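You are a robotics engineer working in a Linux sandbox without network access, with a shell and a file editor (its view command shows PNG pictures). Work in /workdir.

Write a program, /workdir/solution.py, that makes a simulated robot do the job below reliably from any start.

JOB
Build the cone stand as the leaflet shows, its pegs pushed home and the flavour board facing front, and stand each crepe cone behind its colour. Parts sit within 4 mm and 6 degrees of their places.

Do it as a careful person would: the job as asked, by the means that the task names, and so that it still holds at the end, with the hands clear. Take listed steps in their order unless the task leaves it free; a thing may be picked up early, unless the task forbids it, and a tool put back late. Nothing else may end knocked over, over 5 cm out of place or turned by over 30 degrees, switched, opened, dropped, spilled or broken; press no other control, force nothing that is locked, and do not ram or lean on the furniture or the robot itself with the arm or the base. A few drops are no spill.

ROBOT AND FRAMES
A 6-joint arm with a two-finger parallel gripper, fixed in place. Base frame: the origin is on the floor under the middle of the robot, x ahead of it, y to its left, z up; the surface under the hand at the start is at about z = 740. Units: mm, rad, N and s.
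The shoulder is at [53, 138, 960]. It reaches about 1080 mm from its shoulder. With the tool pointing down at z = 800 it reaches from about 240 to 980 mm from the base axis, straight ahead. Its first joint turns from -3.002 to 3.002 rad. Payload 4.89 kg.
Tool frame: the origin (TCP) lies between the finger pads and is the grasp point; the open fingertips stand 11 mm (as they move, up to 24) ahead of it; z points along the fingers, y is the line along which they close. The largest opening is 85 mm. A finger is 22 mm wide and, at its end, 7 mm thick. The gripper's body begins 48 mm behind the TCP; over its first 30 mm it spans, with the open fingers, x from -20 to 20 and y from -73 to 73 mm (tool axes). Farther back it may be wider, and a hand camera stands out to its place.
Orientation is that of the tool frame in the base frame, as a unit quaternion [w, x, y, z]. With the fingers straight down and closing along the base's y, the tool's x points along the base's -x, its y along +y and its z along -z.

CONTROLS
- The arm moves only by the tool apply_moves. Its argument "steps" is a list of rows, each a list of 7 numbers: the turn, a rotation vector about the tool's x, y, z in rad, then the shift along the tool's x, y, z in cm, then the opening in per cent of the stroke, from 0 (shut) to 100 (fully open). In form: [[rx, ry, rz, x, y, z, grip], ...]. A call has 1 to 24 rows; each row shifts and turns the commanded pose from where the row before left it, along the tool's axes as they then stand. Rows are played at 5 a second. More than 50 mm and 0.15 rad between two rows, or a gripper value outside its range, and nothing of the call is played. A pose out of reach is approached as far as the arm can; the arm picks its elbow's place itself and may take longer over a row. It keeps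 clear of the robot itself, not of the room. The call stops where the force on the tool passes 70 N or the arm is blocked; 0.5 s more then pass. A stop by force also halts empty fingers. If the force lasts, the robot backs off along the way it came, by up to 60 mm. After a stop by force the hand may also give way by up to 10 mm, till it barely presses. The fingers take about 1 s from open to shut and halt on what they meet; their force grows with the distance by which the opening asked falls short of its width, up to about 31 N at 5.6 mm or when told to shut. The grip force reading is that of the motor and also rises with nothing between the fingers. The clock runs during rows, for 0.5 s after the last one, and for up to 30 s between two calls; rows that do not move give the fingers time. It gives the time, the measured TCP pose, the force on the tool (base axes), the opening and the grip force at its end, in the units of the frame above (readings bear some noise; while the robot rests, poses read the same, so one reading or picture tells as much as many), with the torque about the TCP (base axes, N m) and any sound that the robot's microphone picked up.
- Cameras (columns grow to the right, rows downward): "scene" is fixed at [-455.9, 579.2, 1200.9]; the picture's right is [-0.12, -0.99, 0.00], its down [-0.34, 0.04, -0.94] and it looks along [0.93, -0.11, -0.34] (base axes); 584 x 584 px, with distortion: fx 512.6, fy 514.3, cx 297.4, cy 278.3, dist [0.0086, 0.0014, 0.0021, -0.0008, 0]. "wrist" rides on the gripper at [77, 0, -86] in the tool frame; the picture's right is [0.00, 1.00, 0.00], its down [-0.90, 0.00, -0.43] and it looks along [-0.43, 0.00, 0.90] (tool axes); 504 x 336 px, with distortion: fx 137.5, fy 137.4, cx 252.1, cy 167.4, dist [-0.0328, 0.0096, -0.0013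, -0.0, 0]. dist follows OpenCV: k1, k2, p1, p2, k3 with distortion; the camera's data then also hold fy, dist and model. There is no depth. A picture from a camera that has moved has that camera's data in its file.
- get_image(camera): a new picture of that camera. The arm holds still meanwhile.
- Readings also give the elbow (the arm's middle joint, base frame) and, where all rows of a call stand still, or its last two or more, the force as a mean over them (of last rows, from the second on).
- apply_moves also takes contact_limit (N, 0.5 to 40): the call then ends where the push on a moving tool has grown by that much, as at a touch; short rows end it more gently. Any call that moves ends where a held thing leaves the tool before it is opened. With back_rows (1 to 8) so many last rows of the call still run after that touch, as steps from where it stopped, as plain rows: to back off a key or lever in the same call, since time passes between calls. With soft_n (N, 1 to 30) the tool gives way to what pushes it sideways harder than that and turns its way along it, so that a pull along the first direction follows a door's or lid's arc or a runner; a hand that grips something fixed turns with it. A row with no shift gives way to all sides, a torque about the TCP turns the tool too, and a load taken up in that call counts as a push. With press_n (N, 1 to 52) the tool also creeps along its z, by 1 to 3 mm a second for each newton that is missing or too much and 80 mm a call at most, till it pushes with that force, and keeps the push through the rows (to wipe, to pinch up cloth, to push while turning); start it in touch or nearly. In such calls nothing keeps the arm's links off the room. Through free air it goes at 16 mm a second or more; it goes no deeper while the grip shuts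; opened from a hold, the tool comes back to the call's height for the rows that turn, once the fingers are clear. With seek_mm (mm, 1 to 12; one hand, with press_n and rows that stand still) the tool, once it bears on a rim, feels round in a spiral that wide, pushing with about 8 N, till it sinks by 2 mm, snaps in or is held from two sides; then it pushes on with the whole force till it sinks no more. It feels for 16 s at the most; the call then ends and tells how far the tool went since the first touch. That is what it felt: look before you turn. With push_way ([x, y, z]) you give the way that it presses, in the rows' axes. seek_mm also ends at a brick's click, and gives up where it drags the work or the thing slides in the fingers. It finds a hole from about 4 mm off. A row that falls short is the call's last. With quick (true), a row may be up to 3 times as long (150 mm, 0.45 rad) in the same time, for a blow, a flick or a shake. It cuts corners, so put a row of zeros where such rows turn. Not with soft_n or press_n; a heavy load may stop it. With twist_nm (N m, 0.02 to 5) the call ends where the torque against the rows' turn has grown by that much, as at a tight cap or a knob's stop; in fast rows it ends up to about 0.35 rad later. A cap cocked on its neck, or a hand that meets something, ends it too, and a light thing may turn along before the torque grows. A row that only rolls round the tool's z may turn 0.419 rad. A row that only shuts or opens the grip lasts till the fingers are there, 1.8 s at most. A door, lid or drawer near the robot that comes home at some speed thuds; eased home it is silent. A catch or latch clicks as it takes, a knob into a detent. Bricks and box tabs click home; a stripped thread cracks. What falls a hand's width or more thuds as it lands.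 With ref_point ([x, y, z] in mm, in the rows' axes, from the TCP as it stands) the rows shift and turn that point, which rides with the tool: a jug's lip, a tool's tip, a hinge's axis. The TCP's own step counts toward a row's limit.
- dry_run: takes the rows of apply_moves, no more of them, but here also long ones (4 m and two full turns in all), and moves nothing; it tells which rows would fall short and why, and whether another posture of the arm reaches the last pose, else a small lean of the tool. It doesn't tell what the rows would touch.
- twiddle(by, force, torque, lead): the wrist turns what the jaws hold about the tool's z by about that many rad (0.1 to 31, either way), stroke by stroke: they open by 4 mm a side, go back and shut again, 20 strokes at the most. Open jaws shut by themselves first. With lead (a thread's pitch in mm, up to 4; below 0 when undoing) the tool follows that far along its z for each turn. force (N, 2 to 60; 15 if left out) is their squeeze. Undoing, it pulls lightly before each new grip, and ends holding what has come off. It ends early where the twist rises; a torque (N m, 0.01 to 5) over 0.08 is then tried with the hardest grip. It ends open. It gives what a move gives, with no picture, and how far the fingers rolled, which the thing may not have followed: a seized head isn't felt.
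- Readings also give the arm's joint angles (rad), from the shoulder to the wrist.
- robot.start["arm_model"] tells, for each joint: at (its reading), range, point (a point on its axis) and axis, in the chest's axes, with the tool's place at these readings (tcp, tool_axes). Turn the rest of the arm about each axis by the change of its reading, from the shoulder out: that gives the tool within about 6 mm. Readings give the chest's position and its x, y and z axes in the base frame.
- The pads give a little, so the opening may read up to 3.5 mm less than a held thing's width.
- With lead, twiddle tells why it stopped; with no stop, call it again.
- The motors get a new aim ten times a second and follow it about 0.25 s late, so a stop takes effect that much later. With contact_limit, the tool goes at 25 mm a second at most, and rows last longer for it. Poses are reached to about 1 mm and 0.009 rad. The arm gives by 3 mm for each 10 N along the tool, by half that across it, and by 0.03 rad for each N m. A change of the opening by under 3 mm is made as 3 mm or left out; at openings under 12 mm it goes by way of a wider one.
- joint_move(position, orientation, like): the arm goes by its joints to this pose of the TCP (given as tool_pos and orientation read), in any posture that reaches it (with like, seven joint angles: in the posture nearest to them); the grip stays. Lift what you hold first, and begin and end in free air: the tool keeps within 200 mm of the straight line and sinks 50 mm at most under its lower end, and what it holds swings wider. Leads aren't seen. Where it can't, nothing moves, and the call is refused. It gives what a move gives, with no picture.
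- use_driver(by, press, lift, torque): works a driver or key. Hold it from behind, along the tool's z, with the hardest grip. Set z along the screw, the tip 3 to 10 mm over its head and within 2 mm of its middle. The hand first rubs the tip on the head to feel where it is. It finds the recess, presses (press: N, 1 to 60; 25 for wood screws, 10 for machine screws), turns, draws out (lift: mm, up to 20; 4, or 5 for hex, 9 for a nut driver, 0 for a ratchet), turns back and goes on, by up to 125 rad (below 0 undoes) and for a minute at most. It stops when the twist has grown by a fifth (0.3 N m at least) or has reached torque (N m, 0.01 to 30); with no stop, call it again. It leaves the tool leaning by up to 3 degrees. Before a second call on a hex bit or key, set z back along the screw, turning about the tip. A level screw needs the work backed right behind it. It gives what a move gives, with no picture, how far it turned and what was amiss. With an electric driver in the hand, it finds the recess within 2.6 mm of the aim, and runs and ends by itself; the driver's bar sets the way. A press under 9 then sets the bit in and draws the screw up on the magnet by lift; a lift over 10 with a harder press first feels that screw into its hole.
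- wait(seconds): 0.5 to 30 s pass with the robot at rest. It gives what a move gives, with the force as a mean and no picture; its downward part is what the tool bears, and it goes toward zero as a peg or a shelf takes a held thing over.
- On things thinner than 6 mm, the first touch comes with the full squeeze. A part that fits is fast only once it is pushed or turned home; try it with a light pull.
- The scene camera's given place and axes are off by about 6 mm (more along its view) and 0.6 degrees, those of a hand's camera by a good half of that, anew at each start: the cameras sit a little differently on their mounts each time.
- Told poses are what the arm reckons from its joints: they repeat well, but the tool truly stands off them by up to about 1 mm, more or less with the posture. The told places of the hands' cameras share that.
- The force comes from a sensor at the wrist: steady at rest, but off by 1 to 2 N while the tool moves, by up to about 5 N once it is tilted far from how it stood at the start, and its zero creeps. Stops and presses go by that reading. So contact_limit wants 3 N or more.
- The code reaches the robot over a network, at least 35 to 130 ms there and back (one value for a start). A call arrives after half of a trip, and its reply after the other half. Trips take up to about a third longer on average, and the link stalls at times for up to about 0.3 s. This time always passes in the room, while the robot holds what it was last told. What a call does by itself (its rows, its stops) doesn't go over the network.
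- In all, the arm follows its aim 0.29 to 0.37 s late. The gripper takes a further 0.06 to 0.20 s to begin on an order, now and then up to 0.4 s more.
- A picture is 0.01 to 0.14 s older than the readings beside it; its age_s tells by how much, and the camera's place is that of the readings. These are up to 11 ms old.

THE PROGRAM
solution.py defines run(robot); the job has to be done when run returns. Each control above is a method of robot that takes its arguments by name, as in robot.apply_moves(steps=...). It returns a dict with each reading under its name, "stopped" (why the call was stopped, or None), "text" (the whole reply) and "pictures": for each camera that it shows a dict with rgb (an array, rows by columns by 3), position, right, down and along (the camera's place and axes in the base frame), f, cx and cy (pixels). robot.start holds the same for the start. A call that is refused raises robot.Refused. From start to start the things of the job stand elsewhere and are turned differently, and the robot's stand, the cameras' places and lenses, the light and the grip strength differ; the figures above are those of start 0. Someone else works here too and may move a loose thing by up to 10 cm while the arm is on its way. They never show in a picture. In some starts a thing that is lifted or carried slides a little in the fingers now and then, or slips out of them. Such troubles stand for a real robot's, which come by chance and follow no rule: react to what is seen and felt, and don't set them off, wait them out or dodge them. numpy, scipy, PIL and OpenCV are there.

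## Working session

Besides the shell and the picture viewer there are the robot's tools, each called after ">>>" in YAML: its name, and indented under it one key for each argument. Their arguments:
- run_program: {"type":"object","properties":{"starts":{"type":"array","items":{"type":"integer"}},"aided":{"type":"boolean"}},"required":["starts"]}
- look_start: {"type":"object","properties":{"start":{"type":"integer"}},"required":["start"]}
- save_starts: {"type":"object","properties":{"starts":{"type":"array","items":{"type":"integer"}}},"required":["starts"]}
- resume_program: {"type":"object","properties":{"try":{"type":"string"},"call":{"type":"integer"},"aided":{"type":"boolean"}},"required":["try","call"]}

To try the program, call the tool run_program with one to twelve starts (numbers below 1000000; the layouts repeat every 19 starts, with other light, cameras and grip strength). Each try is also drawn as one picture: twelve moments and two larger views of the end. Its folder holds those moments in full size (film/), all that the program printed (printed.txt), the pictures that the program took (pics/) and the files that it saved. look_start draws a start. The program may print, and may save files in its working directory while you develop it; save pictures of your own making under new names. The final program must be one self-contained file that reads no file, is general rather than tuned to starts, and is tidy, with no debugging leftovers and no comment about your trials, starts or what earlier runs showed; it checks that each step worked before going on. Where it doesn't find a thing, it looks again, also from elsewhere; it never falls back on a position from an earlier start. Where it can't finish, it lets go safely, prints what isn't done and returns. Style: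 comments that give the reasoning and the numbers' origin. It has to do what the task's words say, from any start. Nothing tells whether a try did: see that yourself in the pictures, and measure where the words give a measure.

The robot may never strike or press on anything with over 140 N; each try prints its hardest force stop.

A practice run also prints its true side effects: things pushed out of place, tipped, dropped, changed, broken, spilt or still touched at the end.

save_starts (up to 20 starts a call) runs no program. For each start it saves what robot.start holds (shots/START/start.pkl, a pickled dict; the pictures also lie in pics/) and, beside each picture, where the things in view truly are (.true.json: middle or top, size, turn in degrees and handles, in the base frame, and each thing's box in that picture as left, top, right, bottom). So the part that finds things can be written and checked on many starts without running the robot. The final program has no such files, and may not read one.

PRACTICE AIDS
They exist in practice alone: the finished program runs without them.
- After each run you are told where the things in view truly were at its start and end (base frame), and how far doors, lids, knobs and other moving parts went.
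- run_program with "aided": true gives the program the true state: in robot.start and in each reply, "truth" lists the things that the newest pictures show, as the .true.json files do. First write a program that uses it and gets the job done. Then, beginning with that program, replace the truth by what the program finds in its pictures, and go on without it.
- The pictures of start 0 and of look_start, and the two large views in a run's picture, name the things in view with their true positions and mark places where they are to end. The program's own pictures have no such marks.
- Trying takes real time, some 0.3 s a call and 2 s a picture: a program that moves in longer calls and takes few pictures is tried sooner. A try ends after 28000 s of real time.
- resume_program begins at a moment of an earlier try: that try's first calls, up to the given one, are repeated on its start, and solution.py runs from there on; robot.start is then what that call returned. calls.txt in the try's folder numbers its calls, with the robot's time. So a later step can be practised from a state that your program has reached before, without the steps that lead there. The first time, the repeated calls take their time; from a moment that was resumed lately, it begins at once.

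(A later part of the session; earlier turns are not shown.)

>>> run_program:
  starts: [1012,1013,1014,1015,1016,1017,1018,1019,1020,1021,1022,1023]

```text
start 1012: the program ran to its end; ended at 957 s after 545 calls; force stops 0; side effects: none; picture: runs/063_start1012/film.png
truly, at the start (base frame, mm): stand plinth middle [525.0, 525.0, 753.0], turned -54.0 degrees; stand cheek middle [317.0, 700.0, 825.0], turned -44.0 degrees; stand cheek middle [358.0, 661.0, 825.0], turned -44.0 degrees; cone shelf middle [273.0, 468.0, 746.0], turned -45.0 degrees; locking peg middle [157.0, 741.0, 748.0], turned 16.0 degrees; locking peg middle [665.0, 212.0, 748.0], turned -70.0 degrees; red crepe cone middle [776.0, 358.0, 814.0], turned -30.0 degrees; yellow crepe cone middle [802.0, 255.0, 814.0], turned -30.0 degrees; brown crepe cone middle [674.0, 329.0, 814.0], turned -30.0 degrees; cone shelf middle [530.0, 245.0, 746.0], turned -43.0 degrees; locking peg middle [132.0, 672.0, 748.0], turned 147.0 degrees; locking peg middle [757.0, 120.0, 748.0], turned 105.0 degrees; red crepe cone middle [840.0, 320.0, 814.0], turned -30.0 degrees; yellow crepe cone middle [738.0, 292.0, 814.0], turned -30.0 degrees; brown crepe cone middle [712.0, 395.0, 814.0], turned -30.0 degrees; flavour board middle [311.0, 813.0, 773.0], turned 55.0 degrees
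truly, at the end (base frame, mm): stand plinth middle [525.0, 525.0, 753.0], turned -54.0 degrees; stand cheek middle [467.0, 622.0, 829.0], turned -54.0 degrees; stand cheek middle [599.0, 441.0, 829.0], turned -54.0 degrees; cone shelf middle [504.0, 510.0, 846.0], turned 126.0 degrees; locking peg middle [496.0, 646.0, 900.0], turned 126.0 degrees; locking peg middle [572.0, 416.0, 860.0], turned -54.0 degrees; red crepe cone middle [524.0, 609.0, 886.0], turned -9.0 degrees; yellow crepe cone middle [504.0, 510.0, 846.0], turned 66.0 degrees; brown crepe cone middle [544.0, 455.0, 846.0], turned 126.0 degrees; cone shelf middle [564.0, 554.0, 886.0], turned 126.0 degrees; locking peg middle [436.0, 603.0, 860.0], turned 126.0 degrees; locking peg middle [632.0, 460.0, 900.0], turned -54.0 degrees; red crepe cone middle [464.0, 565.0, 846.0], turned 34.0 degrees; yellow crepe cone middle [564.0, 554.0, 886.0], turned -9.0 degrees; brown crepe cone middle [604.0, 499.0, 886.0], turned -9.0 degrees; flavour board middle [464.0, 480.0, 777.0], turned -54.0 degrees
The stand is built and filled.

start 1013: the program ran to its end; ended at 907 s after 535 calls; force stops 0; side effects: none; picture: runs/063_start1013/film.png
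truly, at the start (base frame, mm): stand plinth middle [468.0, 443.0, 753.0], turned -32.0 degrees; stand cheek middle [219.0, 607.0, 825.0], turned -42.0 degrees; stand cheek middle [260.0, 570.0, 825.0], turned -42.0 degrees; cone shelf middle [211.0, 420.0, 746.0], turned -43.0 degrees; locking peg middle [9.0, 591.0, 748.0], turned -36.0 degrees; locking peg middle [576.0, 170.0, 748.0], turned 114.0 degrees; red crepe cone middle [737.0, 280.0, 814.0], turned -45.0 degrees; yellow crepe cone middle [735.0, 174.0, 814.0], turned -45.0 degrees; brown crepe cone middle [631.0, 279.0, 814.0], turned -45.0 degrees; cone shelf middle [448.0, 188.0, 746.0], turned -49.0 degrees; locking peg middle [119.0, 605.0, 748.0], turned -139.0 degrees; locking peg middle [644.0, 102.0, 748.0], turned -70.0 degrees; red crepe cone middle [789.0, 227.0, 814.0], turned -45.0 degrees; yellow crepe cone middle [683.0, 227.0, 814.0], turned -45.0 degrees; brown crepe cone middle [685.0, 333.0, 814.0], turned -45.0 degrees; flavour board middle [244.0, 768.0, 773.0], turned 50.0 degrees
truly, at the end (base frame, mm): stand plinth middle [468.0, 443.0, 753.0], turned -32.0 degrees; stand cheek middle [378.0, 511.0, 829.0], turned -32.0 degrees; stand cheek middle [568.0, 393.0, 829.0], turned -32.0 degrees; cone shelf middle [492.0, 483.0, 886.0], turned 148.0 degrees; locking peg middle [395.0, 544.0, 900.0], turned 148.0 degrees; locking peg middle [551.0, 359.0, 860.0], turned -32.0 degrees; red crepe cone middle [435.0, 519.0, 886.0], turned -1.0 degrees; yellow crepe cone middle [453.0, 420.0, 846.0], turned 13.0 degrees; brown crepe cone middle [511.0, 384.0, 846.0], turned 133.0 degrees; cone shelf middle [453.0, 420.0, 846.0], turned 148.0 degrees; locking peg middle [355.0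, 481.0, 860.0], turned 148.0 degrees; locking peg middle [590.0, 422.0, 900.0], turned -32.0 degrees; red crepe cone middle [396.0, 456.0, 846.0], turned 41.0 degrees; yellow crepe cone middle [492.0, 483.0, 886.0], turned -149.0 degrees; brown crepe cone middle [550.0, 447.0, 886.0], turned -77.0 degrees; flavour board middle [427.0, 379.0, 777.0], turned -32.0 degrees
The stand is built and filled.

start 1014: the program ran to its end; ended at 1609 s after 740 calls; force stops 0; side effects: none; picture: runs/063_start1014/film.png
truly, at the start (base frame, mm): stand plinth middle [587.0, 358.0, 753.0], turned -45.0 degrees; stand cheek middle [363.0, 520.0, 825.0], turned -45.0 degrees; stand cheek middle [403.0, 481.0, 825.0], turned -45.0 degrees; cone shelf middle [313.0, 335.0, 746.0], turned 131.0 degrees; locking peg middle [136.0, 524.0, 748.0], turned -132.0 degrees; locking peg middle [822.0, -80.0, 748.0], turned 53.0 degrees; red crepe cone middle [835.0, 190.0, 814.0], turned -46.0 degrees; yellow crepe cone middle [832.0, 84.0, 814.0], turned -46.0 degrees; brown crepe cone middle [729.0, 191.0, 814.0], turned -46.0 degrees; cone shelf middle [554.0, 114.0, 746.0], turned -55.0 degrees; locking peg middle [214.0, 553.0, 748.0], turned -179.0 degrees; locking peg middle [736.0, 68.0, 748.0], turned 35.0 degrees; red crepe cone middle [886.0, 137.0, 814.0], turned -46.0 degrees; yellow crepe cone middle [780.0, 138.0, 814.0], turned -46.0 degrees; brown crepe cone middle [784.0, 244.0, 814.0], turned -46.0 degrees; flavour board middle [351.0, 596.0, 773.0], turned 41.0 degrees
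truly, at the end (base frame, mm): stand plinth middle [587.0, 358.0, 753.0], turned -45.0 degrees; stand cheek middle [514.0, 444.0, 829.0], turned -45.0 degrees; stand cheek middle [673.0, 286.0, 829.0], turned -45.0 degrees; cone shelf middle [620.0, 391.0, 886.0], turned -45.0 degrees; locking peg middle [538.0, 473.0, 900.0], turned 135.0 degrees; red crepe cone middle [572.0, 439.0, 886.0], turned -18.0 degrees; yellow crepe cone middle [567.0, 338.0, 846.0], turned 0.0 degrees; brown crepe cone middle [621.0, 301.0, 891.0], turned 34.0 degrees; cone shelf middle [567.0, 338.0, 846.0], turned 135.0 degrees; locking peg middle [486.0, 420.0, 860.0], turned 135.0 degrees; locking peg middle [649.0, 257.0, 860.0], turned -48.0 degrees; red crepe cone middle [519.0, 386.0, 846.0], turned 27.0 degrees; yellow crepe cone middle [620.0, 391.0, 886.0], turned -165.0 degrees; brown crepe cone middle [668.0, 343.0, 886.0], turned -90.0 degrees; flavour board middle [533.0, 304.0, 777.0], turned -45.0 degrees; grooved block middle [383.0, 501.0, 750.0], turned -45.0 degrees
Setback: a move was cut short (stopped in row 8: the force on the tool changed by as much as was asked; the commanded pose now lies on the row's line, as far along as the tool got).
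Setback: a move was cut short (stopped in row 8: the force on the tool changed by as much as was asked; the commanded pose now lies on the row's line, as far along as the tool got).
Setback: a move was cut short (stopped in row 8: the force on the tool changed by as much as was asked; the commanded pose now lies on the row's line, as far along as the tool got).
Setback: a move was cut short (stopped in row 8: the force on the tool changed by as much as was asked; the commanded pose now lies on the row's line, as far along as the tool got).
Setback: a move was cut short (stopped in row 8: the force on the tool changed by as much as was asked; the commanded pose now lies on the row's line, as far along as the tool got).
Setback: a move was cut short (stopped in row 8: the force on the tool changed by as much as was asked; the commanded pose now lies on the row's line, as far along as the tool got).
Setback: the cone did not go home.
Setback: the cone was not found.
Setback: no grip on the cone is within reach.
Setback: the cone was not found.
Setback: the cone was not found.
Stopped early: the cone could not be put in its place.
Not in place: cone.

start 1015: the program ran to its end; ended at 1006 s after 573 calls; force stops 0; side effects: none; picture: runs/063_start1015/film.png
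truly, at the start (base frame, mm): stand plinth middle [497.0, 416.0, 753.0], turned -51.0 degrees; stand cheek middle [291.0, 609.0, 825.0], turned -43.0 degrees; stand cheek middle [332.0, 571.0, 825.0], turned -43.0 degrees; cone shelf middle [240.0, 361.0, 746.0], turned -54.0 degrees; locking peg middle [96.0, 553.0, 748.0], turned 121.0 degrees; locking peg middle [631.0, -5.0, 748.0], turned -49.0 degrees; red crepe cone middle [700.0, 226.0, 814.0], turned -46.0 degrees; yellow crepe cone middle [697.0, 120.0, 814.0], turned -46.0 degrees; brown crepe cone middle [594.0, 226.0, 814.0], turned -46.0 degrees; cone shelf middle [482.0, 132.0, 746.0], turned -40.0 degrees; locking peg middle [123.0, 643.0, 748.0], turned 108.0 degrees; locking peg middle [691.0, 11.0, 748.0], turned -36.0 degrees; red crepe cone middle [752.0, 173.0, 814.0], turned -46.0 degrees; yellow crepe cone middle [646.0, 173.0, 814.0], turned -46.0 degrees; brown crepe cone middle [649.0, 279.0, 814.0], turned -46.0 degrees; flavour board middle [276.0, 710.0, 773.0], turned 47.0 degrees
truly, at the end (base frame, mm): stand plinth middle [497.0, 416.0, 753.0], turned -51.0 degrees; stand cheek middle [435.0, 510.0, 829.0], turned -51.0 degrees; stand cheek middle [575.0, 335.0, 829.0], turned -51.0 degrees; cone shelf middle [477.0, 400.0, 846.0], turned 129.0 degrees; locking peg middle [403.0, 489.0, 860.0], turned 129.0 degrees; locking peg middle [549.0, 309.0, 860.0], turned -51.0 degrees; red crepe cone middle [492.0, 499.0, 886.0], turned -22.0 degrees; yellow crepe cone middle [477.0, 400.0, 846.0], turned -5.0 degrees; brown crepe cone middle [519.0, 347.0, 846.0], turned 111.0 degrees; cone shelf middle [534.0, 446.0, 886.0], turned 129.0 degrees; locking peg middle [462.0,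 535.0, 900.0], turned 129.0 degrees; locking peg middle [606.0, 356.0, 900.0], turned -51.0 degrees; red crepe cone middle [434.0, 453.0, 846.0], turned 21.0 degrees; yellow crepe cone middle [534.0, 446.0, 886.0], turned -96.0 degrees; brown crepe cone middle [577.0, 393.0, 886.0], turned -169.0 degrees; flavour board middle [438.0, 369.0, 777.0], turned -51.0 degrees
Setback: the peg is no longer where it was.
The stand is built and filled.

start 1016: the program ran to its end; ended at 1011 s after 558 calls; force stops 0; side effects: none; picture: runs/063_start1016/film.png
truly, at the start (base frame, mm): stand plinth middle [484.0, 496.0, 753.0], turned -34.0 degrees; stand cheek middle [304.0, 726.0, 825.0], turned -63.0 degrees; stand cheek middle [330.0, 676.0, 825.0], turned -63.0 degrees; cone shelf middle [224.0, 482.0, 746.0], turned -44.0 degrees; locking peg middle [34.0, 760.0, 748.0], turned -56.0 degrees; locking peg middle [635.0, 83.0, 748.0], turned -53.0 degrees; red crepe cone middle [745.0, 310.0, 814.0], turned -51.0 degrees; yellow crepe cone middle [732.0, 205.0, 814.0], turned -51.0 degrees; brown crepe cone middle [639.0, 320.0, 814.0], turned -51.0 degrees; cone shelf middle [453.0, 270.0, 746.0], turned -49.0 degrees; locking peg middle [160.0, 633.0, 748.0], turned 121.0 degrees; locking peg middle [621.0, 213.0, 748.0], turned -25.0 degrees; red crepe cone middle [791.0, 253.0, 814.0], turned -51.0 degrees; yellow crepe cone middle [686.0, 262.0, 814.0], turned -51.0 degrees; brown crepe cone middle [698.0, 368.0, 814.0], turned -51.0 degrees; flavour board middle [214.0, 778.0, 773.0], turned 34.0 degrees
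truly, at the end (base frame, mm): stand plinth middle [484.0, 496.0, 753.0], turned -34.0 degrees; stand cheek middle [397.0, 567.0, 829.0], turned -34.0 degrees; stand cheek middle [582.0, 441.0, 829.0], turned -34.0 degrees; cone shelf middle [510.0, 535.0, 886.0], turned 146.0 degrees; locking peg middle [415.0, 599.0, 900.0], turned 146.0 degrees; red crepe cone middle [454.0, 573.0, 886.0], turned -16.0 degrees; yellow crepe cone middle [469.0, 474.0, 846.0], turned 1.0 degrees; brown crepe cone middle [525.0, 435.0, 846.0], turned 128.0 degrees; cone shelf middle [469.0, 474.0, 846.0], turned 146.0 degrees; locking peg middle [373.0, 538.0, 860.0], turned 146.0 degrees; red crepe cone middle [412.0, 512.0, 846.0], turned 36.0 degrees; yellow crepe cone middle [510.0, 535.0, 886.0], turned -169.0 degrees; brown crepe cone middle [567.0, 497.0, 886.0], turned -87.0 degrees; flavour board middle [440.0, 433.0, 777.0], turned -34.0 degrees
The stand is built and filled.

start 1017: the program ran to its end; ended at 1329 s after 688 calls; force stops 0; side effects: none; picture: runs/063_start1017/film.png
truly, at the start (base frame, mm): stand plinth middle [640.0, 508.0, 753.0], turned -48.0 degrees; stand cheek middle [471.0, 701.0, 825.0], turned -56.0 degrees; stand cheek middle [502.0, 654.0, 825.0], turned -56.0 degrees; cone shelf middle [388.0, 476.0, 746.0], turned -40.0 degrees; locking peg middle [277.0, 490.0, 748.0], turned -47.0 degrees; locking peg middle [853.0, 72.0, 748.0], turned -7.0 degrees; red crepe cone middle [882.0, 317.0, 814.0], turned -46.0 degrees; yellow crepe cone middle [879.0, 211.0, 814.0], turned -46.0 degrees; brown crepe cone middle [776.0, 317.0, 814.0], turned -46.0 degrees; cone shelf middle [631.0, 206.0, 746.0],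 turned -52.0 degrees; locking peg middle [282.0, 694.0, 748.0], turned 112.0 degrees; locking peg middle [848.0, 149.0, 748.0], turned -70.0 degrees; red crepe cone middle [933.0, 263.0, 814.0], turned -46.0 degrees; yellow crepe cone middle [827.0, 264.0, 814.0], turned -46.0 degrees; brown crepe cone middle [831.0, 370.0, 814.0], turned -46.0 degrees; flavour board middle [421.0, 791.0, 773.0], turned 48.0 degrees
truly, at the end (base frame, mm): stand plinth middle [640.0, 508.0, 753.0], turned -49.0 degrees; stand cheek middle [574.0, 599.0, 829.0], turned -48.0 degrees; stand cheek middle [722.0, 431.0, 829.0], turned -48.0 degrees; cone shelf middle [621.0, 491.0, 846.0], turned 132.0 degrees; locking peg middle [544.0, 577.0, 860.0], turned 131.0 degrees; locking peg middle [753.0, 453.0, 900.0], turned -48.0 degrees; red crepe cone middle [631.0, 591.0, 886.0], turned -57.0 degrees; yellow crepe cone middle [621.0, 491.0, 846.0], turned -17.0 degrees; brown crepe cone middle [666.0, 440.0, 846.0], turned 114.0 degrees; cone shelf middle [676.0, 540.0, 886.0], turned 131.0 degrees; locking peg middle [600.0, 626.0, 900.0], turned 131.0 degrees; locking peg middle [698.0, 404.0, 860.0], turned -48.0 degrees; red crepe cone middle [576.0, 542.0, 846.0], turned -19.0 degrees; yellow crepe cone middle [676.0, 540.0, 886.0], turned -93.0 degrees; brown crepe cone middle [721.0, 489.0, 886.0], turned -94.0 degrees; flavour board middle [583.0, 458.0, 777.0], turned -48.0 degrees
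Setback: the part slipped out of the fingers.
Setback: the cone is no longer where it was.
Setback: the cone is no longer where it was.
The stand is built and filled.

start 1018: the program ran to its end; ended at 1133 s after 631 calls; force stops 0; side effects: none; picture: runs/063_start1018/film.png
truly, at the start (base frame, mm): stand plinth middle [575.0, 579.0, 753.0], turned -42.0 degrees; stand cheek middle [381.0, 744.0, 825.0], turned -55.0 degrees; stand cheek middle [413.0, 698.0, 825.0], turned -55.0 degrees; cone shelf middle [333.0, 513.0, 746.0], turned -48.0 degrees; locking peg middle [151.0, 769.0, 748.0], turned 75.0 degrees; locking peg middle [773.0, 136.0, 748.0], turned -17.0 degrees; red crepe cone middle [784.0, 378.0, 814.0], turned -46.0 degrees; yellow crepe cone middle [781.0, 272.0, 814.0], turned -46.0 degrees; brown crepe cone middle [678.0, 378.0, 814.0], turned -46.0 degrees; cone shelf middle [583.0, 292.0, 746.0], turned -50.0 degrees; locking peg middle [164.0, 670.0, 748.0], turned 150.0 degrees; red crepe cone middle [836.0, 325.0, 814.0], turned -46.0 degrees; yellow crepe cone middle [730.0, 325.0, 814.0], turned -46.0 degrees; brown crepe cone middle [733.0, 431.0, 814.0], turned -46.0 degrees; flavour board middle [331.0, 839.0, 773.0], turned 17.0 degrees
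truly, at the end (base frame, mm): stand plinth middle [574.0, 579.0, 753.0], turned -42.0 degrees; stand cheek middle [499.0, 662.0, 829.0], turned -42.0 degrees; stand cheek middle [664.0, 511.0, 829.0], turned -42.0 degrees; cone shelf middle [556.0, 559.0, 846.0], turned 138.0 degrees; locking peg middle [521.0, 691.0, 900.0], turned 138.0 degrees; locking peg middle [691.0, 536.0, 900.0], turned -42.0 degrees; red crepe cone middle [555.0, 660.0, 886.0], turned -15.0 degrees; yellow crepe cone middle [556.0, 559.0, 846.0], turned 2.0 degrees; brown crepe cone middle [606.0, 513.0, 846.0], turned 122.0 degrees; cone shelf middle [606.0, 614.0, 886.0], turned 138.0 degrees; locking peg middle [470.0, 637.0, 860.0], turned 138.0 degrees; locking peg middle [642.0, 481.0, 860.0], turned -43.0 degrees; red crepe cone middle [506.0, 605.0, 846.0], turned 29.0 degrees; yellow crepe cone middle [606.0, 614.0, 886.0], turned -87.0 degrees; brown crepe cone middle [656.0, 568.0, 886.0], turned -88.0 degrees; flavour board middle [523.0, 523.0, 777.0], turned -42.0 degrees
The stand is built and filled.

start 1019: the program ran to its end; ended at 1230 s after 654 calls; force stops 0; side effects: none; picture: runs/063_start1019/film.png
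truly, at the start (base frame, mm): stand plinth middle [607.0, 523.0, 753.0], turned -48.0 degrees; stand cheek middle [388.0, 699.0, 825.0], turned -50.0 degrees; stand cheek middle [424.0, 657.0, 825.0], turned -50.0 degrees; cone shelf middle [361.0, 523.0, 746.0], turned -45.0 degrees; locking peg middle [157.0, 730.0, 748.0], turned -127.0 degrees; locking peg middle [843.0, 117.0, 748.0], turned 156.0 degrees; red crepe cone middle [918.0, 341.0, 814.0], turned -48.0 degrees; yellow crepe cone middle [911.0, 235.0, 814.0], turned -48.0 degrees; brown crepe cone middle [812.0, 345.0, 814.0], turned -48.0 degrees; cone shelf middle [575.0, 247.0, 746.0], turned -41.0 degrees; locking peg middle [267.0, 716.0, 748.0], turned 134.0 degrees; locking peg middle [759.0, 266.0, 748.0], turned -20.0 degrees; red crepe cone middle [968.0, 286.0, 814.0], turned -48.0 degrees; yellow crepe cone middle [862.0, 290.0, 814.0], turned -48.0 degrees; brown crepe cone middle [869.0, 396.0, 814.0], turned -48.0 degrees; flavour board middle [337.0, 811.0, 773.0], turned 31.0 degrees
truly, at the end (base frame, mm): stand plinth middle [607.0, 523.0, 753.0], turned -48.0 degrees; stand cheek middle [540.0, 613.0, 829.0], turned -48.0 degrees; stand cheek middle [690.0, 447.0, 829.0], turned -48.0 degrees; cone shelf middle [588.0, 505.0, 846.0], turned 132.0 degrees; locking peg middle [565.0, 640.0, 900.0], turned 132.0 degrees; locking peg middle [720.0, 470.0, 900.0], turned -48.0 degrees; red crepe cone middle [597.0, 606.0, 886.0], turned 113.0 degrees; yellow crepe cone middle [588.0, 505.0, 846.0], turned -20.0 degrees; brown crepe cone middle [688.0, 505.0, 886.0], turned -94.0 degrees; cone shelf middle [643.0, 555.0, 886.0], turned 132.0 degrees; locking peg middle [510.0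, 591.0, 860.0], turned 132.0 degrees; locking peg middle [666.0, 420.0, 860.0], turned -48.0 degrees; red crepe cone middle [542.0, 556.0, 846.0], turned -50.0 degrees; yellow crepe cone middle [643.0, 555.0, 886.0], turned -93.0 degrees; brown crepe cone middle [634.0, 455.0, 846.0], turned 39.0 degrees; flavour board middle [551.0, 472.0, 777.0], turned -48.0 degrees
Setback: the part slipped out of the fingers.
The stand is built and filled.

start 1020: the program ran to its end; ended at 1119 s after 611 calls; force stops 0; side effects: none; picture: runs/063_start1020/film.png
truly, at the start (base frame, mm): stand plinth middle [548.0, 388.0, 753.0], turned -44.0 degrees; stand cheek middle [366.0, 595.0, 825.0], turned -60.0 degrees; stand cheek middle [394.0, 546.0, 825.0], turned -60.0 degrees; cone shelf middle [325.0, 364.0, 746.0], turned -47.0 degrees; locking peg middle [63.0, 527.0, 748.0], turned -82.0 degrees; locking peg middle [691.0, -59.0, 748.0], turned -168.0 degrees; red crepe cone middle [804.0, 137.0, 814.0], turned -52.0 degrees; yellow crepe cone middle [790.0, 32.0, 814.0], turned -52.0 degrees; brown crepe cone middle [699.0, 149.0, 814.0], turned -52.0 degrees; cone shelf middle [556.0, 119.0, 746.0], turned -46.0 degrees; locking peg middle [158.0, 437.0, 748.0], turned 132.0 degrees; locking peg middle [740.0, -23.0, 748.0], turned -44.0 degrees; red crepe cone middle [850.0, 79.0, 814.0], turned -52.0 degrees; yellow crepe cone middle [744.0, 91.0, 814.0], turned -52.0 degrees; brown crepe cone middle [758.0, 196.0, 814.0], turned -52.0 degrees; flavour board middle [269.0, 631.0, 773.0], turned 42.0 degrees
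truly, at the end (base frame, mm): stand plinth middle [548.0, 388.0, 753.0], turned -44.0 degrees; stand cheek middle [474.0, 473.0, 829.0], turned -44.0 degrees; stand cheek middle [635.0, 318.0, 829.0], turned -44.0 degrees; cone shelf middle [529.0, 368.0, 846.0], turned 136.0 degrees; locking peg middle [497.0, 501.0, 900.0], turned 136.0 degrees; locking peg middle [663.0, 342.0, 900.0], turned -43.0 degrees; red crepe cone middle [530.0, 469.0, 886.0], turned -24.0 degrees; yellow crepe cone middle [529.0, 368.0, 846.0], turned -7.0 degrees; brown crepe cone middle [578.0, 321.0, 846.0], turned 115.0 degrees; cone shelf middle [580.0, 422.0, 886.0], turned 136.0 degrees; locking peg middle [445.0, 448.0, 860.0], turned 137.0 degrees; locking peg middle [613.0, 288.0, 860.0], turned -44.0 degrees; red crepe cone middle [480.0, 416.0, 846.0], turned 20.0 degrees; yellow crepe cone middle [580.0, 422.0, 886.0], turned 173.0 degrees; brown crepe cone middle [629.0, 375.0, 886.0], turned -93.0 degrees; flavour board middle [495.0, 333.0, 777.0], turned -44.0 degrees
Setback: the part slipped out of the fingers.
The stand is built and filled.

start 1021: the program ran to its end; ended at 1097 s after 340 calls; force stops 0; side effects: none; picture: runs/063_start1021/film.png
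truly, at the start (base frame, mm): stand plinth middle [535.0, 371.0, 753.0], turned -35.0 degrees; stand cheek middle [374.0, 584.0, 825.0], turned -41.0 degrees; stand cheek middle [416.0, 547.0, 825.0], turned -41.0 degrees; cone shelf middle [260.0, 369.0, 746.0], turned -36.0 degrees; locking peg middle [249.0, 509.0, 748.0], turned 35.0 degrees; locking peg middle [655.0, -10.0, 748.0], turned -111.0 degrees; red crepe cone middle [789.0, 215.0, 814.0], turned -44.0 degrees; yellow crepe cone middle [788.0, 109.0, 814.0], turned -44.0 degrees; brown crepe cone middle [683.0, 212.0, 814.0], turned -44.0 degrees; cone shelf middle [497.0, 156.0, 746.0], turned -53.0 degrees; locking peg middle [167.0, 539.0, 748.0], turned 151.0 degrees; locking peg middle [758.0, 11.0, 748.0], turned -176.0 degrees; red crepe cone middle [842.0, 163.0, 814.0], turned -44.0 degrees; yellow crepe cone middle [735.0, 161.0, 814.0], turned -44.0 degrees; brown crepe cone middle [736.0, 267.0, 814.0], turned -44.0 degrees; flavour board middle [285.0, 644.0, 773.0], turned 40.0 degrees
truly, at the end (base frame, mm): stand plinth middle [535.0, 371.0, 753.0], turned -35.0 degrees; stand cheek middle [449.0, 444.0, 829.0], turned -35.0 degrees; stand cheek middle [633.0, 315.0, 829.0], turned -35.0 degrees; cone shelf middle [594.0, 459.0, 770.0], turned 143.0 degrees; locking peg middle [249.0, 509.0, 748.0], turned 35.0 degrees; locking peg middle [655.0, -10.0, 748.0], turned -111.0 degrees; red crepe cone middle [789.0, 215.0, 814.0], turned -44.0 degrees; yellow crepe cone middle [788.0, 109.0, 814.0], turned -44.0 degrees; brown crepe cone middle [683.0, 212.0, 814.0], turned -44.0 degrees; cone shelf middle [520.0, 349.0, 846.0], turned 145.0 degrees; locking peg middle [167.0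, 539.0, 748.0], turned 151.0 degrees; locking peg middle [758.0, 11.0, 748.0], turned -176.0 degrees; red crepe cone middle [842.0, 163.0, 814.0], turned -44.0 degrees; yellow crepe cone middle [735.0, 161.0, 814.0], turned -44.0 degrees; brown crepe cone middle [736.0, 267.0, 814.0], turned -44.0 degrees; flavour board middle [285.0, 644.0, 773.0], turned 40.0 degrees
Setback: the part slipped out of the fingers.
Setback: no grip on the shelf is within reach.
Setback: no grip on the shelf is within reach.
Setback: no grip on the shelf is within reach.
Setback: no grip on the shelf is within reach.
Setback: no grip on the shelf is within reach.
Setback: no grip on the shelf is within reach.
Setback: no grip on the shelf is within reach.
Setback: no grip on the shelf is within reach.
Setback: no grip on the shelf is within reach.
Setback: no grip on the shelf is within reach.
Setback: no grip on the shelf is within reach.
Stopped early: the shelf could not be put in its place.
Not in place: shelf, peg, peg, peg, peg, board, cone, cone, cone, cone, cone, cone.

start 1022: the program ran to its end; ended at 1018 s after 586 calls; force stops 0; side effects: none; picture: runs/063_start1022/film.png
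truly, at the start (base frame, mm): stand plinth middle [462.0, 461.0, 753.0], turned -50.0 degrees; stand cheek middle [273.0, 644.0, 825.0], turned -50.0 degrees; stand cheek middle [309.0, 600.0, 825.0], turned -50.0 degrees; cone shelf middle [242.0, 433.0, 746.0], turned -35.0 degrees; locking peg middle [56.0, 608.0, 748.0], turned 111.0 degrees; locking peg middle [619.0, 160.0, 748.0], turned -22.0 degrees; red crepe cone middle [729.0, 270.0, 814.0], turned -54.0 degrees; yellow crepe cone middle [712.0, 165.0, 814.0], turned -54.0 degrees; brown crepe cone middle [624.0, 284.0, 814.0], turned -54.0 degrees; cone shelf middle [440.0, 177.0, 746.0], turned -46.0 degrees; locking peg middle [190.0, 667.0, 748.0], turned 151.0 degrees; locking peg middle [660.0, 49.0, 748.0], turned -69.0 degrees; red crepe cone middle [773.0, 210.0, 814.0], turned -54.0 degrees; yellow crepe cone middle [668.0, 225.0, 814.0], turned -54.0 degrees; brown crepe cone middle [685.0, 330.0, 814.0], turned -54.0 degrees; flavour board middle [278.0, 800.0, 773.0], turned 45.0 degrees
truly, at the end (base frame, mm): stand plinth middle [462.0, 461.0, 753.0], turned -50.0 degrees; stand cheek middle [398.0, 554.0, 829.0], turned -50.0 degrees; stand cheek middle [542.0, 382.0, 829.0], turned -50.0 degrees; cone shelf middle [442.0, 445.0, 846.0], turned 130.0 degrees; locking peg middle [424.0, 579.0, 900.0], turned 130.0 degrees; locking peg middle [516.0, 356.0, 860.0], turned -50.0 degrees; red crepe cone middle [455.0, 543.0, 886.0], turned -30.0 degrees; yellow crepe cone middle [442.0, 445.0, 846.0], turned -14.0 degrees; brown crepe cone middle [542.0, 439.0, 886.0], turned -99.0 degrees; cone shelf middle [499.0, 491.0, 886.0], turned 130.0 degrees; locking peg middle [368.0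, 533.0, 860.0], turned 130.0 degrees; locking peg middle [573.0, 403.0, 900.0], turned -50.0 degrees; red crepe cone middle [398.0, 497.0, 846.0], turned 14.0 degrees; yellow crepe cone middle [499.0, 491.0, 886.0], turned 166.0 degrees; brown crepe cone middle [485.0, 392.0, 846.0], turned 102.0 degrees; flavour board middle [404.0, 413.0, 777.0], turned -50.0 degrees
The stand is built and filled.

start 1023: the program ran to its end; ended at 1154 s after 627 calls; force stops 0; side effects: none; picture: runs/063_start1023/film.png
truly, at the start (base frame, mm): stand plinth middle [635.0, 509.0, 753.0], turned -42.0 degrees; stand cheek middle [419.0, 688.0, 825.0], turned -32.0 degrees; stand cheek middle [467.0, 659.0, 825.0], turned -32.0 degrees; cone shelf middle [369.0, 500.0, 746.0], turned 145.0 degrees; locking peg middle [154.0, 670.0, 748.0], turned -104.0 degrees; locking peg middle [718.0, 108.0, 748.0], turned -44.0 degrees; red crepe cone middle [888.0, 325.0, 814.0], turned -40.0 degrees; yellow crepe cone middle [897.0, 219.0, 814.0], turned -40.0 degrees; brown crepe cone middle [782.0, 313.0, 814.0], turned -40.0 degrees; cone shelf middle [614.0, 272.0, 746.0], turned -38.0 degrees; locking peg middle [278.0, 695.0, 748.0], turned 119.0 degrees; locking peg middle [731.0, 266.0, 748.0], turned -64.0 degrees; red crepe cone middle [945.0, 277.0, 814.0], turned -40.0 degrees; yellow crepe cone middle [840.0, 266.0, 814.0], turned -40.0 degrees; brown crepe cone middle [831.0, 372.0, 814.0], turned -40.0 degrees; flavour board middle [351.0, 785.0, 773.0], turned 68.0 degrees
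truly, at the end (base frame, mm): stand plinth middle [635.0, 509.0, 753.0], turned -42.0 degrees; stand cheek middle [559.0, 592.0, 829.0], turned -42.0 degrees; stand cheek middle [725.0, 442.0, 829.0], turned -42.0 degrees; cone shelf middle [667.0, 545.0, 886.0], turned -42.0 degrees; locking peg middle [582.0, 622.0, 900.0], turned 138.0 degrees; locking peg middle [752.0, 468.0, 900.0], turned -42.0 degrees; red crepe cone middle [617.0, 591.0, 886.0], turned 129.0 degrees; yellow crepe cone middle [618.0, 490.0, 846.0], turned 3.0 degrees; brown crepe cone middle [668.0, 445.0, 846.0], turned 127.0 degrees; cone shelf middle [618.0, 490.0, 846.0], turned 138.0 degrees; locking peg middle [532.0, 567.0, 860.0], turned 137.0 degrees; locking peg middle [704.0, 412.0, 860.0], turned -42.0 degrees; red crepe cone middle [567.0, 536.0, 846.0], turned -36.0 degrees; yellow crepe cone middle [667.0, 545.0, 886.0], turned -4.0 degrees; brown crepe cone middle [718.0, 500.0, 886.0], turned -96.0 degrees; flavour board middle [584.0, 454.0, 777.0], turned -42.0 degrees
Setback: the board did not meet the shelf.
Setback: the board did not meet the shelf.
The stand is built and filled.
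```

```bash
cd /workdir && ls && wc -l src/*.py && ls runs | tail -15 && cat runs/063_start1014/printed.txt | cut -c1-220 | tail -40
```

```text
build.sh
dev
final.sh
old
pics
runs
shots
solution.py
src
start0
v
   401 src/a_geometry.py
   544 src/b_vision.py
   167 src/c_arm.py
   467 src/d_scene.py
   321 src/e_plan.py
   539 src/f_job.py
  2439 total
061_start414
062_start409
062_start414
063_start1012
063_start1013
063_start1014
063_start1015
063_start1016
063_start1017
063_start1018
063_start1019
063_start1020
063_start1021
063_start1022
063_start1023
Setback: a move was cut short (stopped in row 8: the force on the tool changed by as much as was asked; the commanded pose now lies on the row's line, as far along as the tool got).
Setback: a move was cut short (stopped in row 8: the force on the tool changed by as much as was asked; the commanded pose now lies on the row's line, as far along as the tool got).
Setback: a move was cut short (stopped in row 8: the force on the tool changed by as much as was asked; the commanded pose now lies on the row's line, as far along as the tool got).
Setback: a move was cut short (stopped in row 8: the force on the tool changed by as much as was asked; the commanded pose now lies on the row's line, as far along as the tool got).
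Setback: a move was cut short (stopped in row 8: the force on the tool changed by as much as was asked; the commanded pose now lies on the row's line, as far along as the tool got).
Setback: a move was cut short (stopped in row 8: the force on the tool changed by as much as was asked; the commanded pose now lies on the row's line, as far along as the tool got).
Setback: the cone did not go home.
Setback: the cone was not found.
Setback: no grip on the cone is within reach.
Setback: the cone was not found.
Setback: the cone was not found.
Stopped early: the cone could not be put in its place.
Not in place: cone.
```

```bash
cd /workdir && ls runs/063_start1014 | head; ls runs/063_start1014/film | head -20; cat runs/063_start1021/printed.txt | cut -c1-220 | tail -30
```

```text
calls.txt
film
film.png
pics
printed.txt
solution.py
00_0s.png
01_73s.png
02_112s.png
03_181s.png
04_254s.png
05_382s.png
06_526s.png
07_724s.png
08_937s.png
09_1158s.png
10_1363s.png
11_1609s.png
Setback: the part slipped out of the fingers.
Setback: no grip on the shelf is within reach.
Setback: no grip on the shelf is within reach.
Setback: no grip on the shelf is within reach.
Setback: no grip on the shelf is within reach.
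Setback: no grip on the shelf is within reach.
Setback: no grip on the shelf is within reach.
Setback: no grip on the shelf is within reach.
Setback: no grip on the shelf is within reach.
Setback: no grip on the shelf is within reach.
Setback: no grip on the shelf is within reach.
Setback: no grip on the shelf is within reach.
Stopped early: the shelf could not be put in its place.
Not in place: shelf, peg, peg, peg, peg, board, cone, cone, cone, cone, cone, cone.
```

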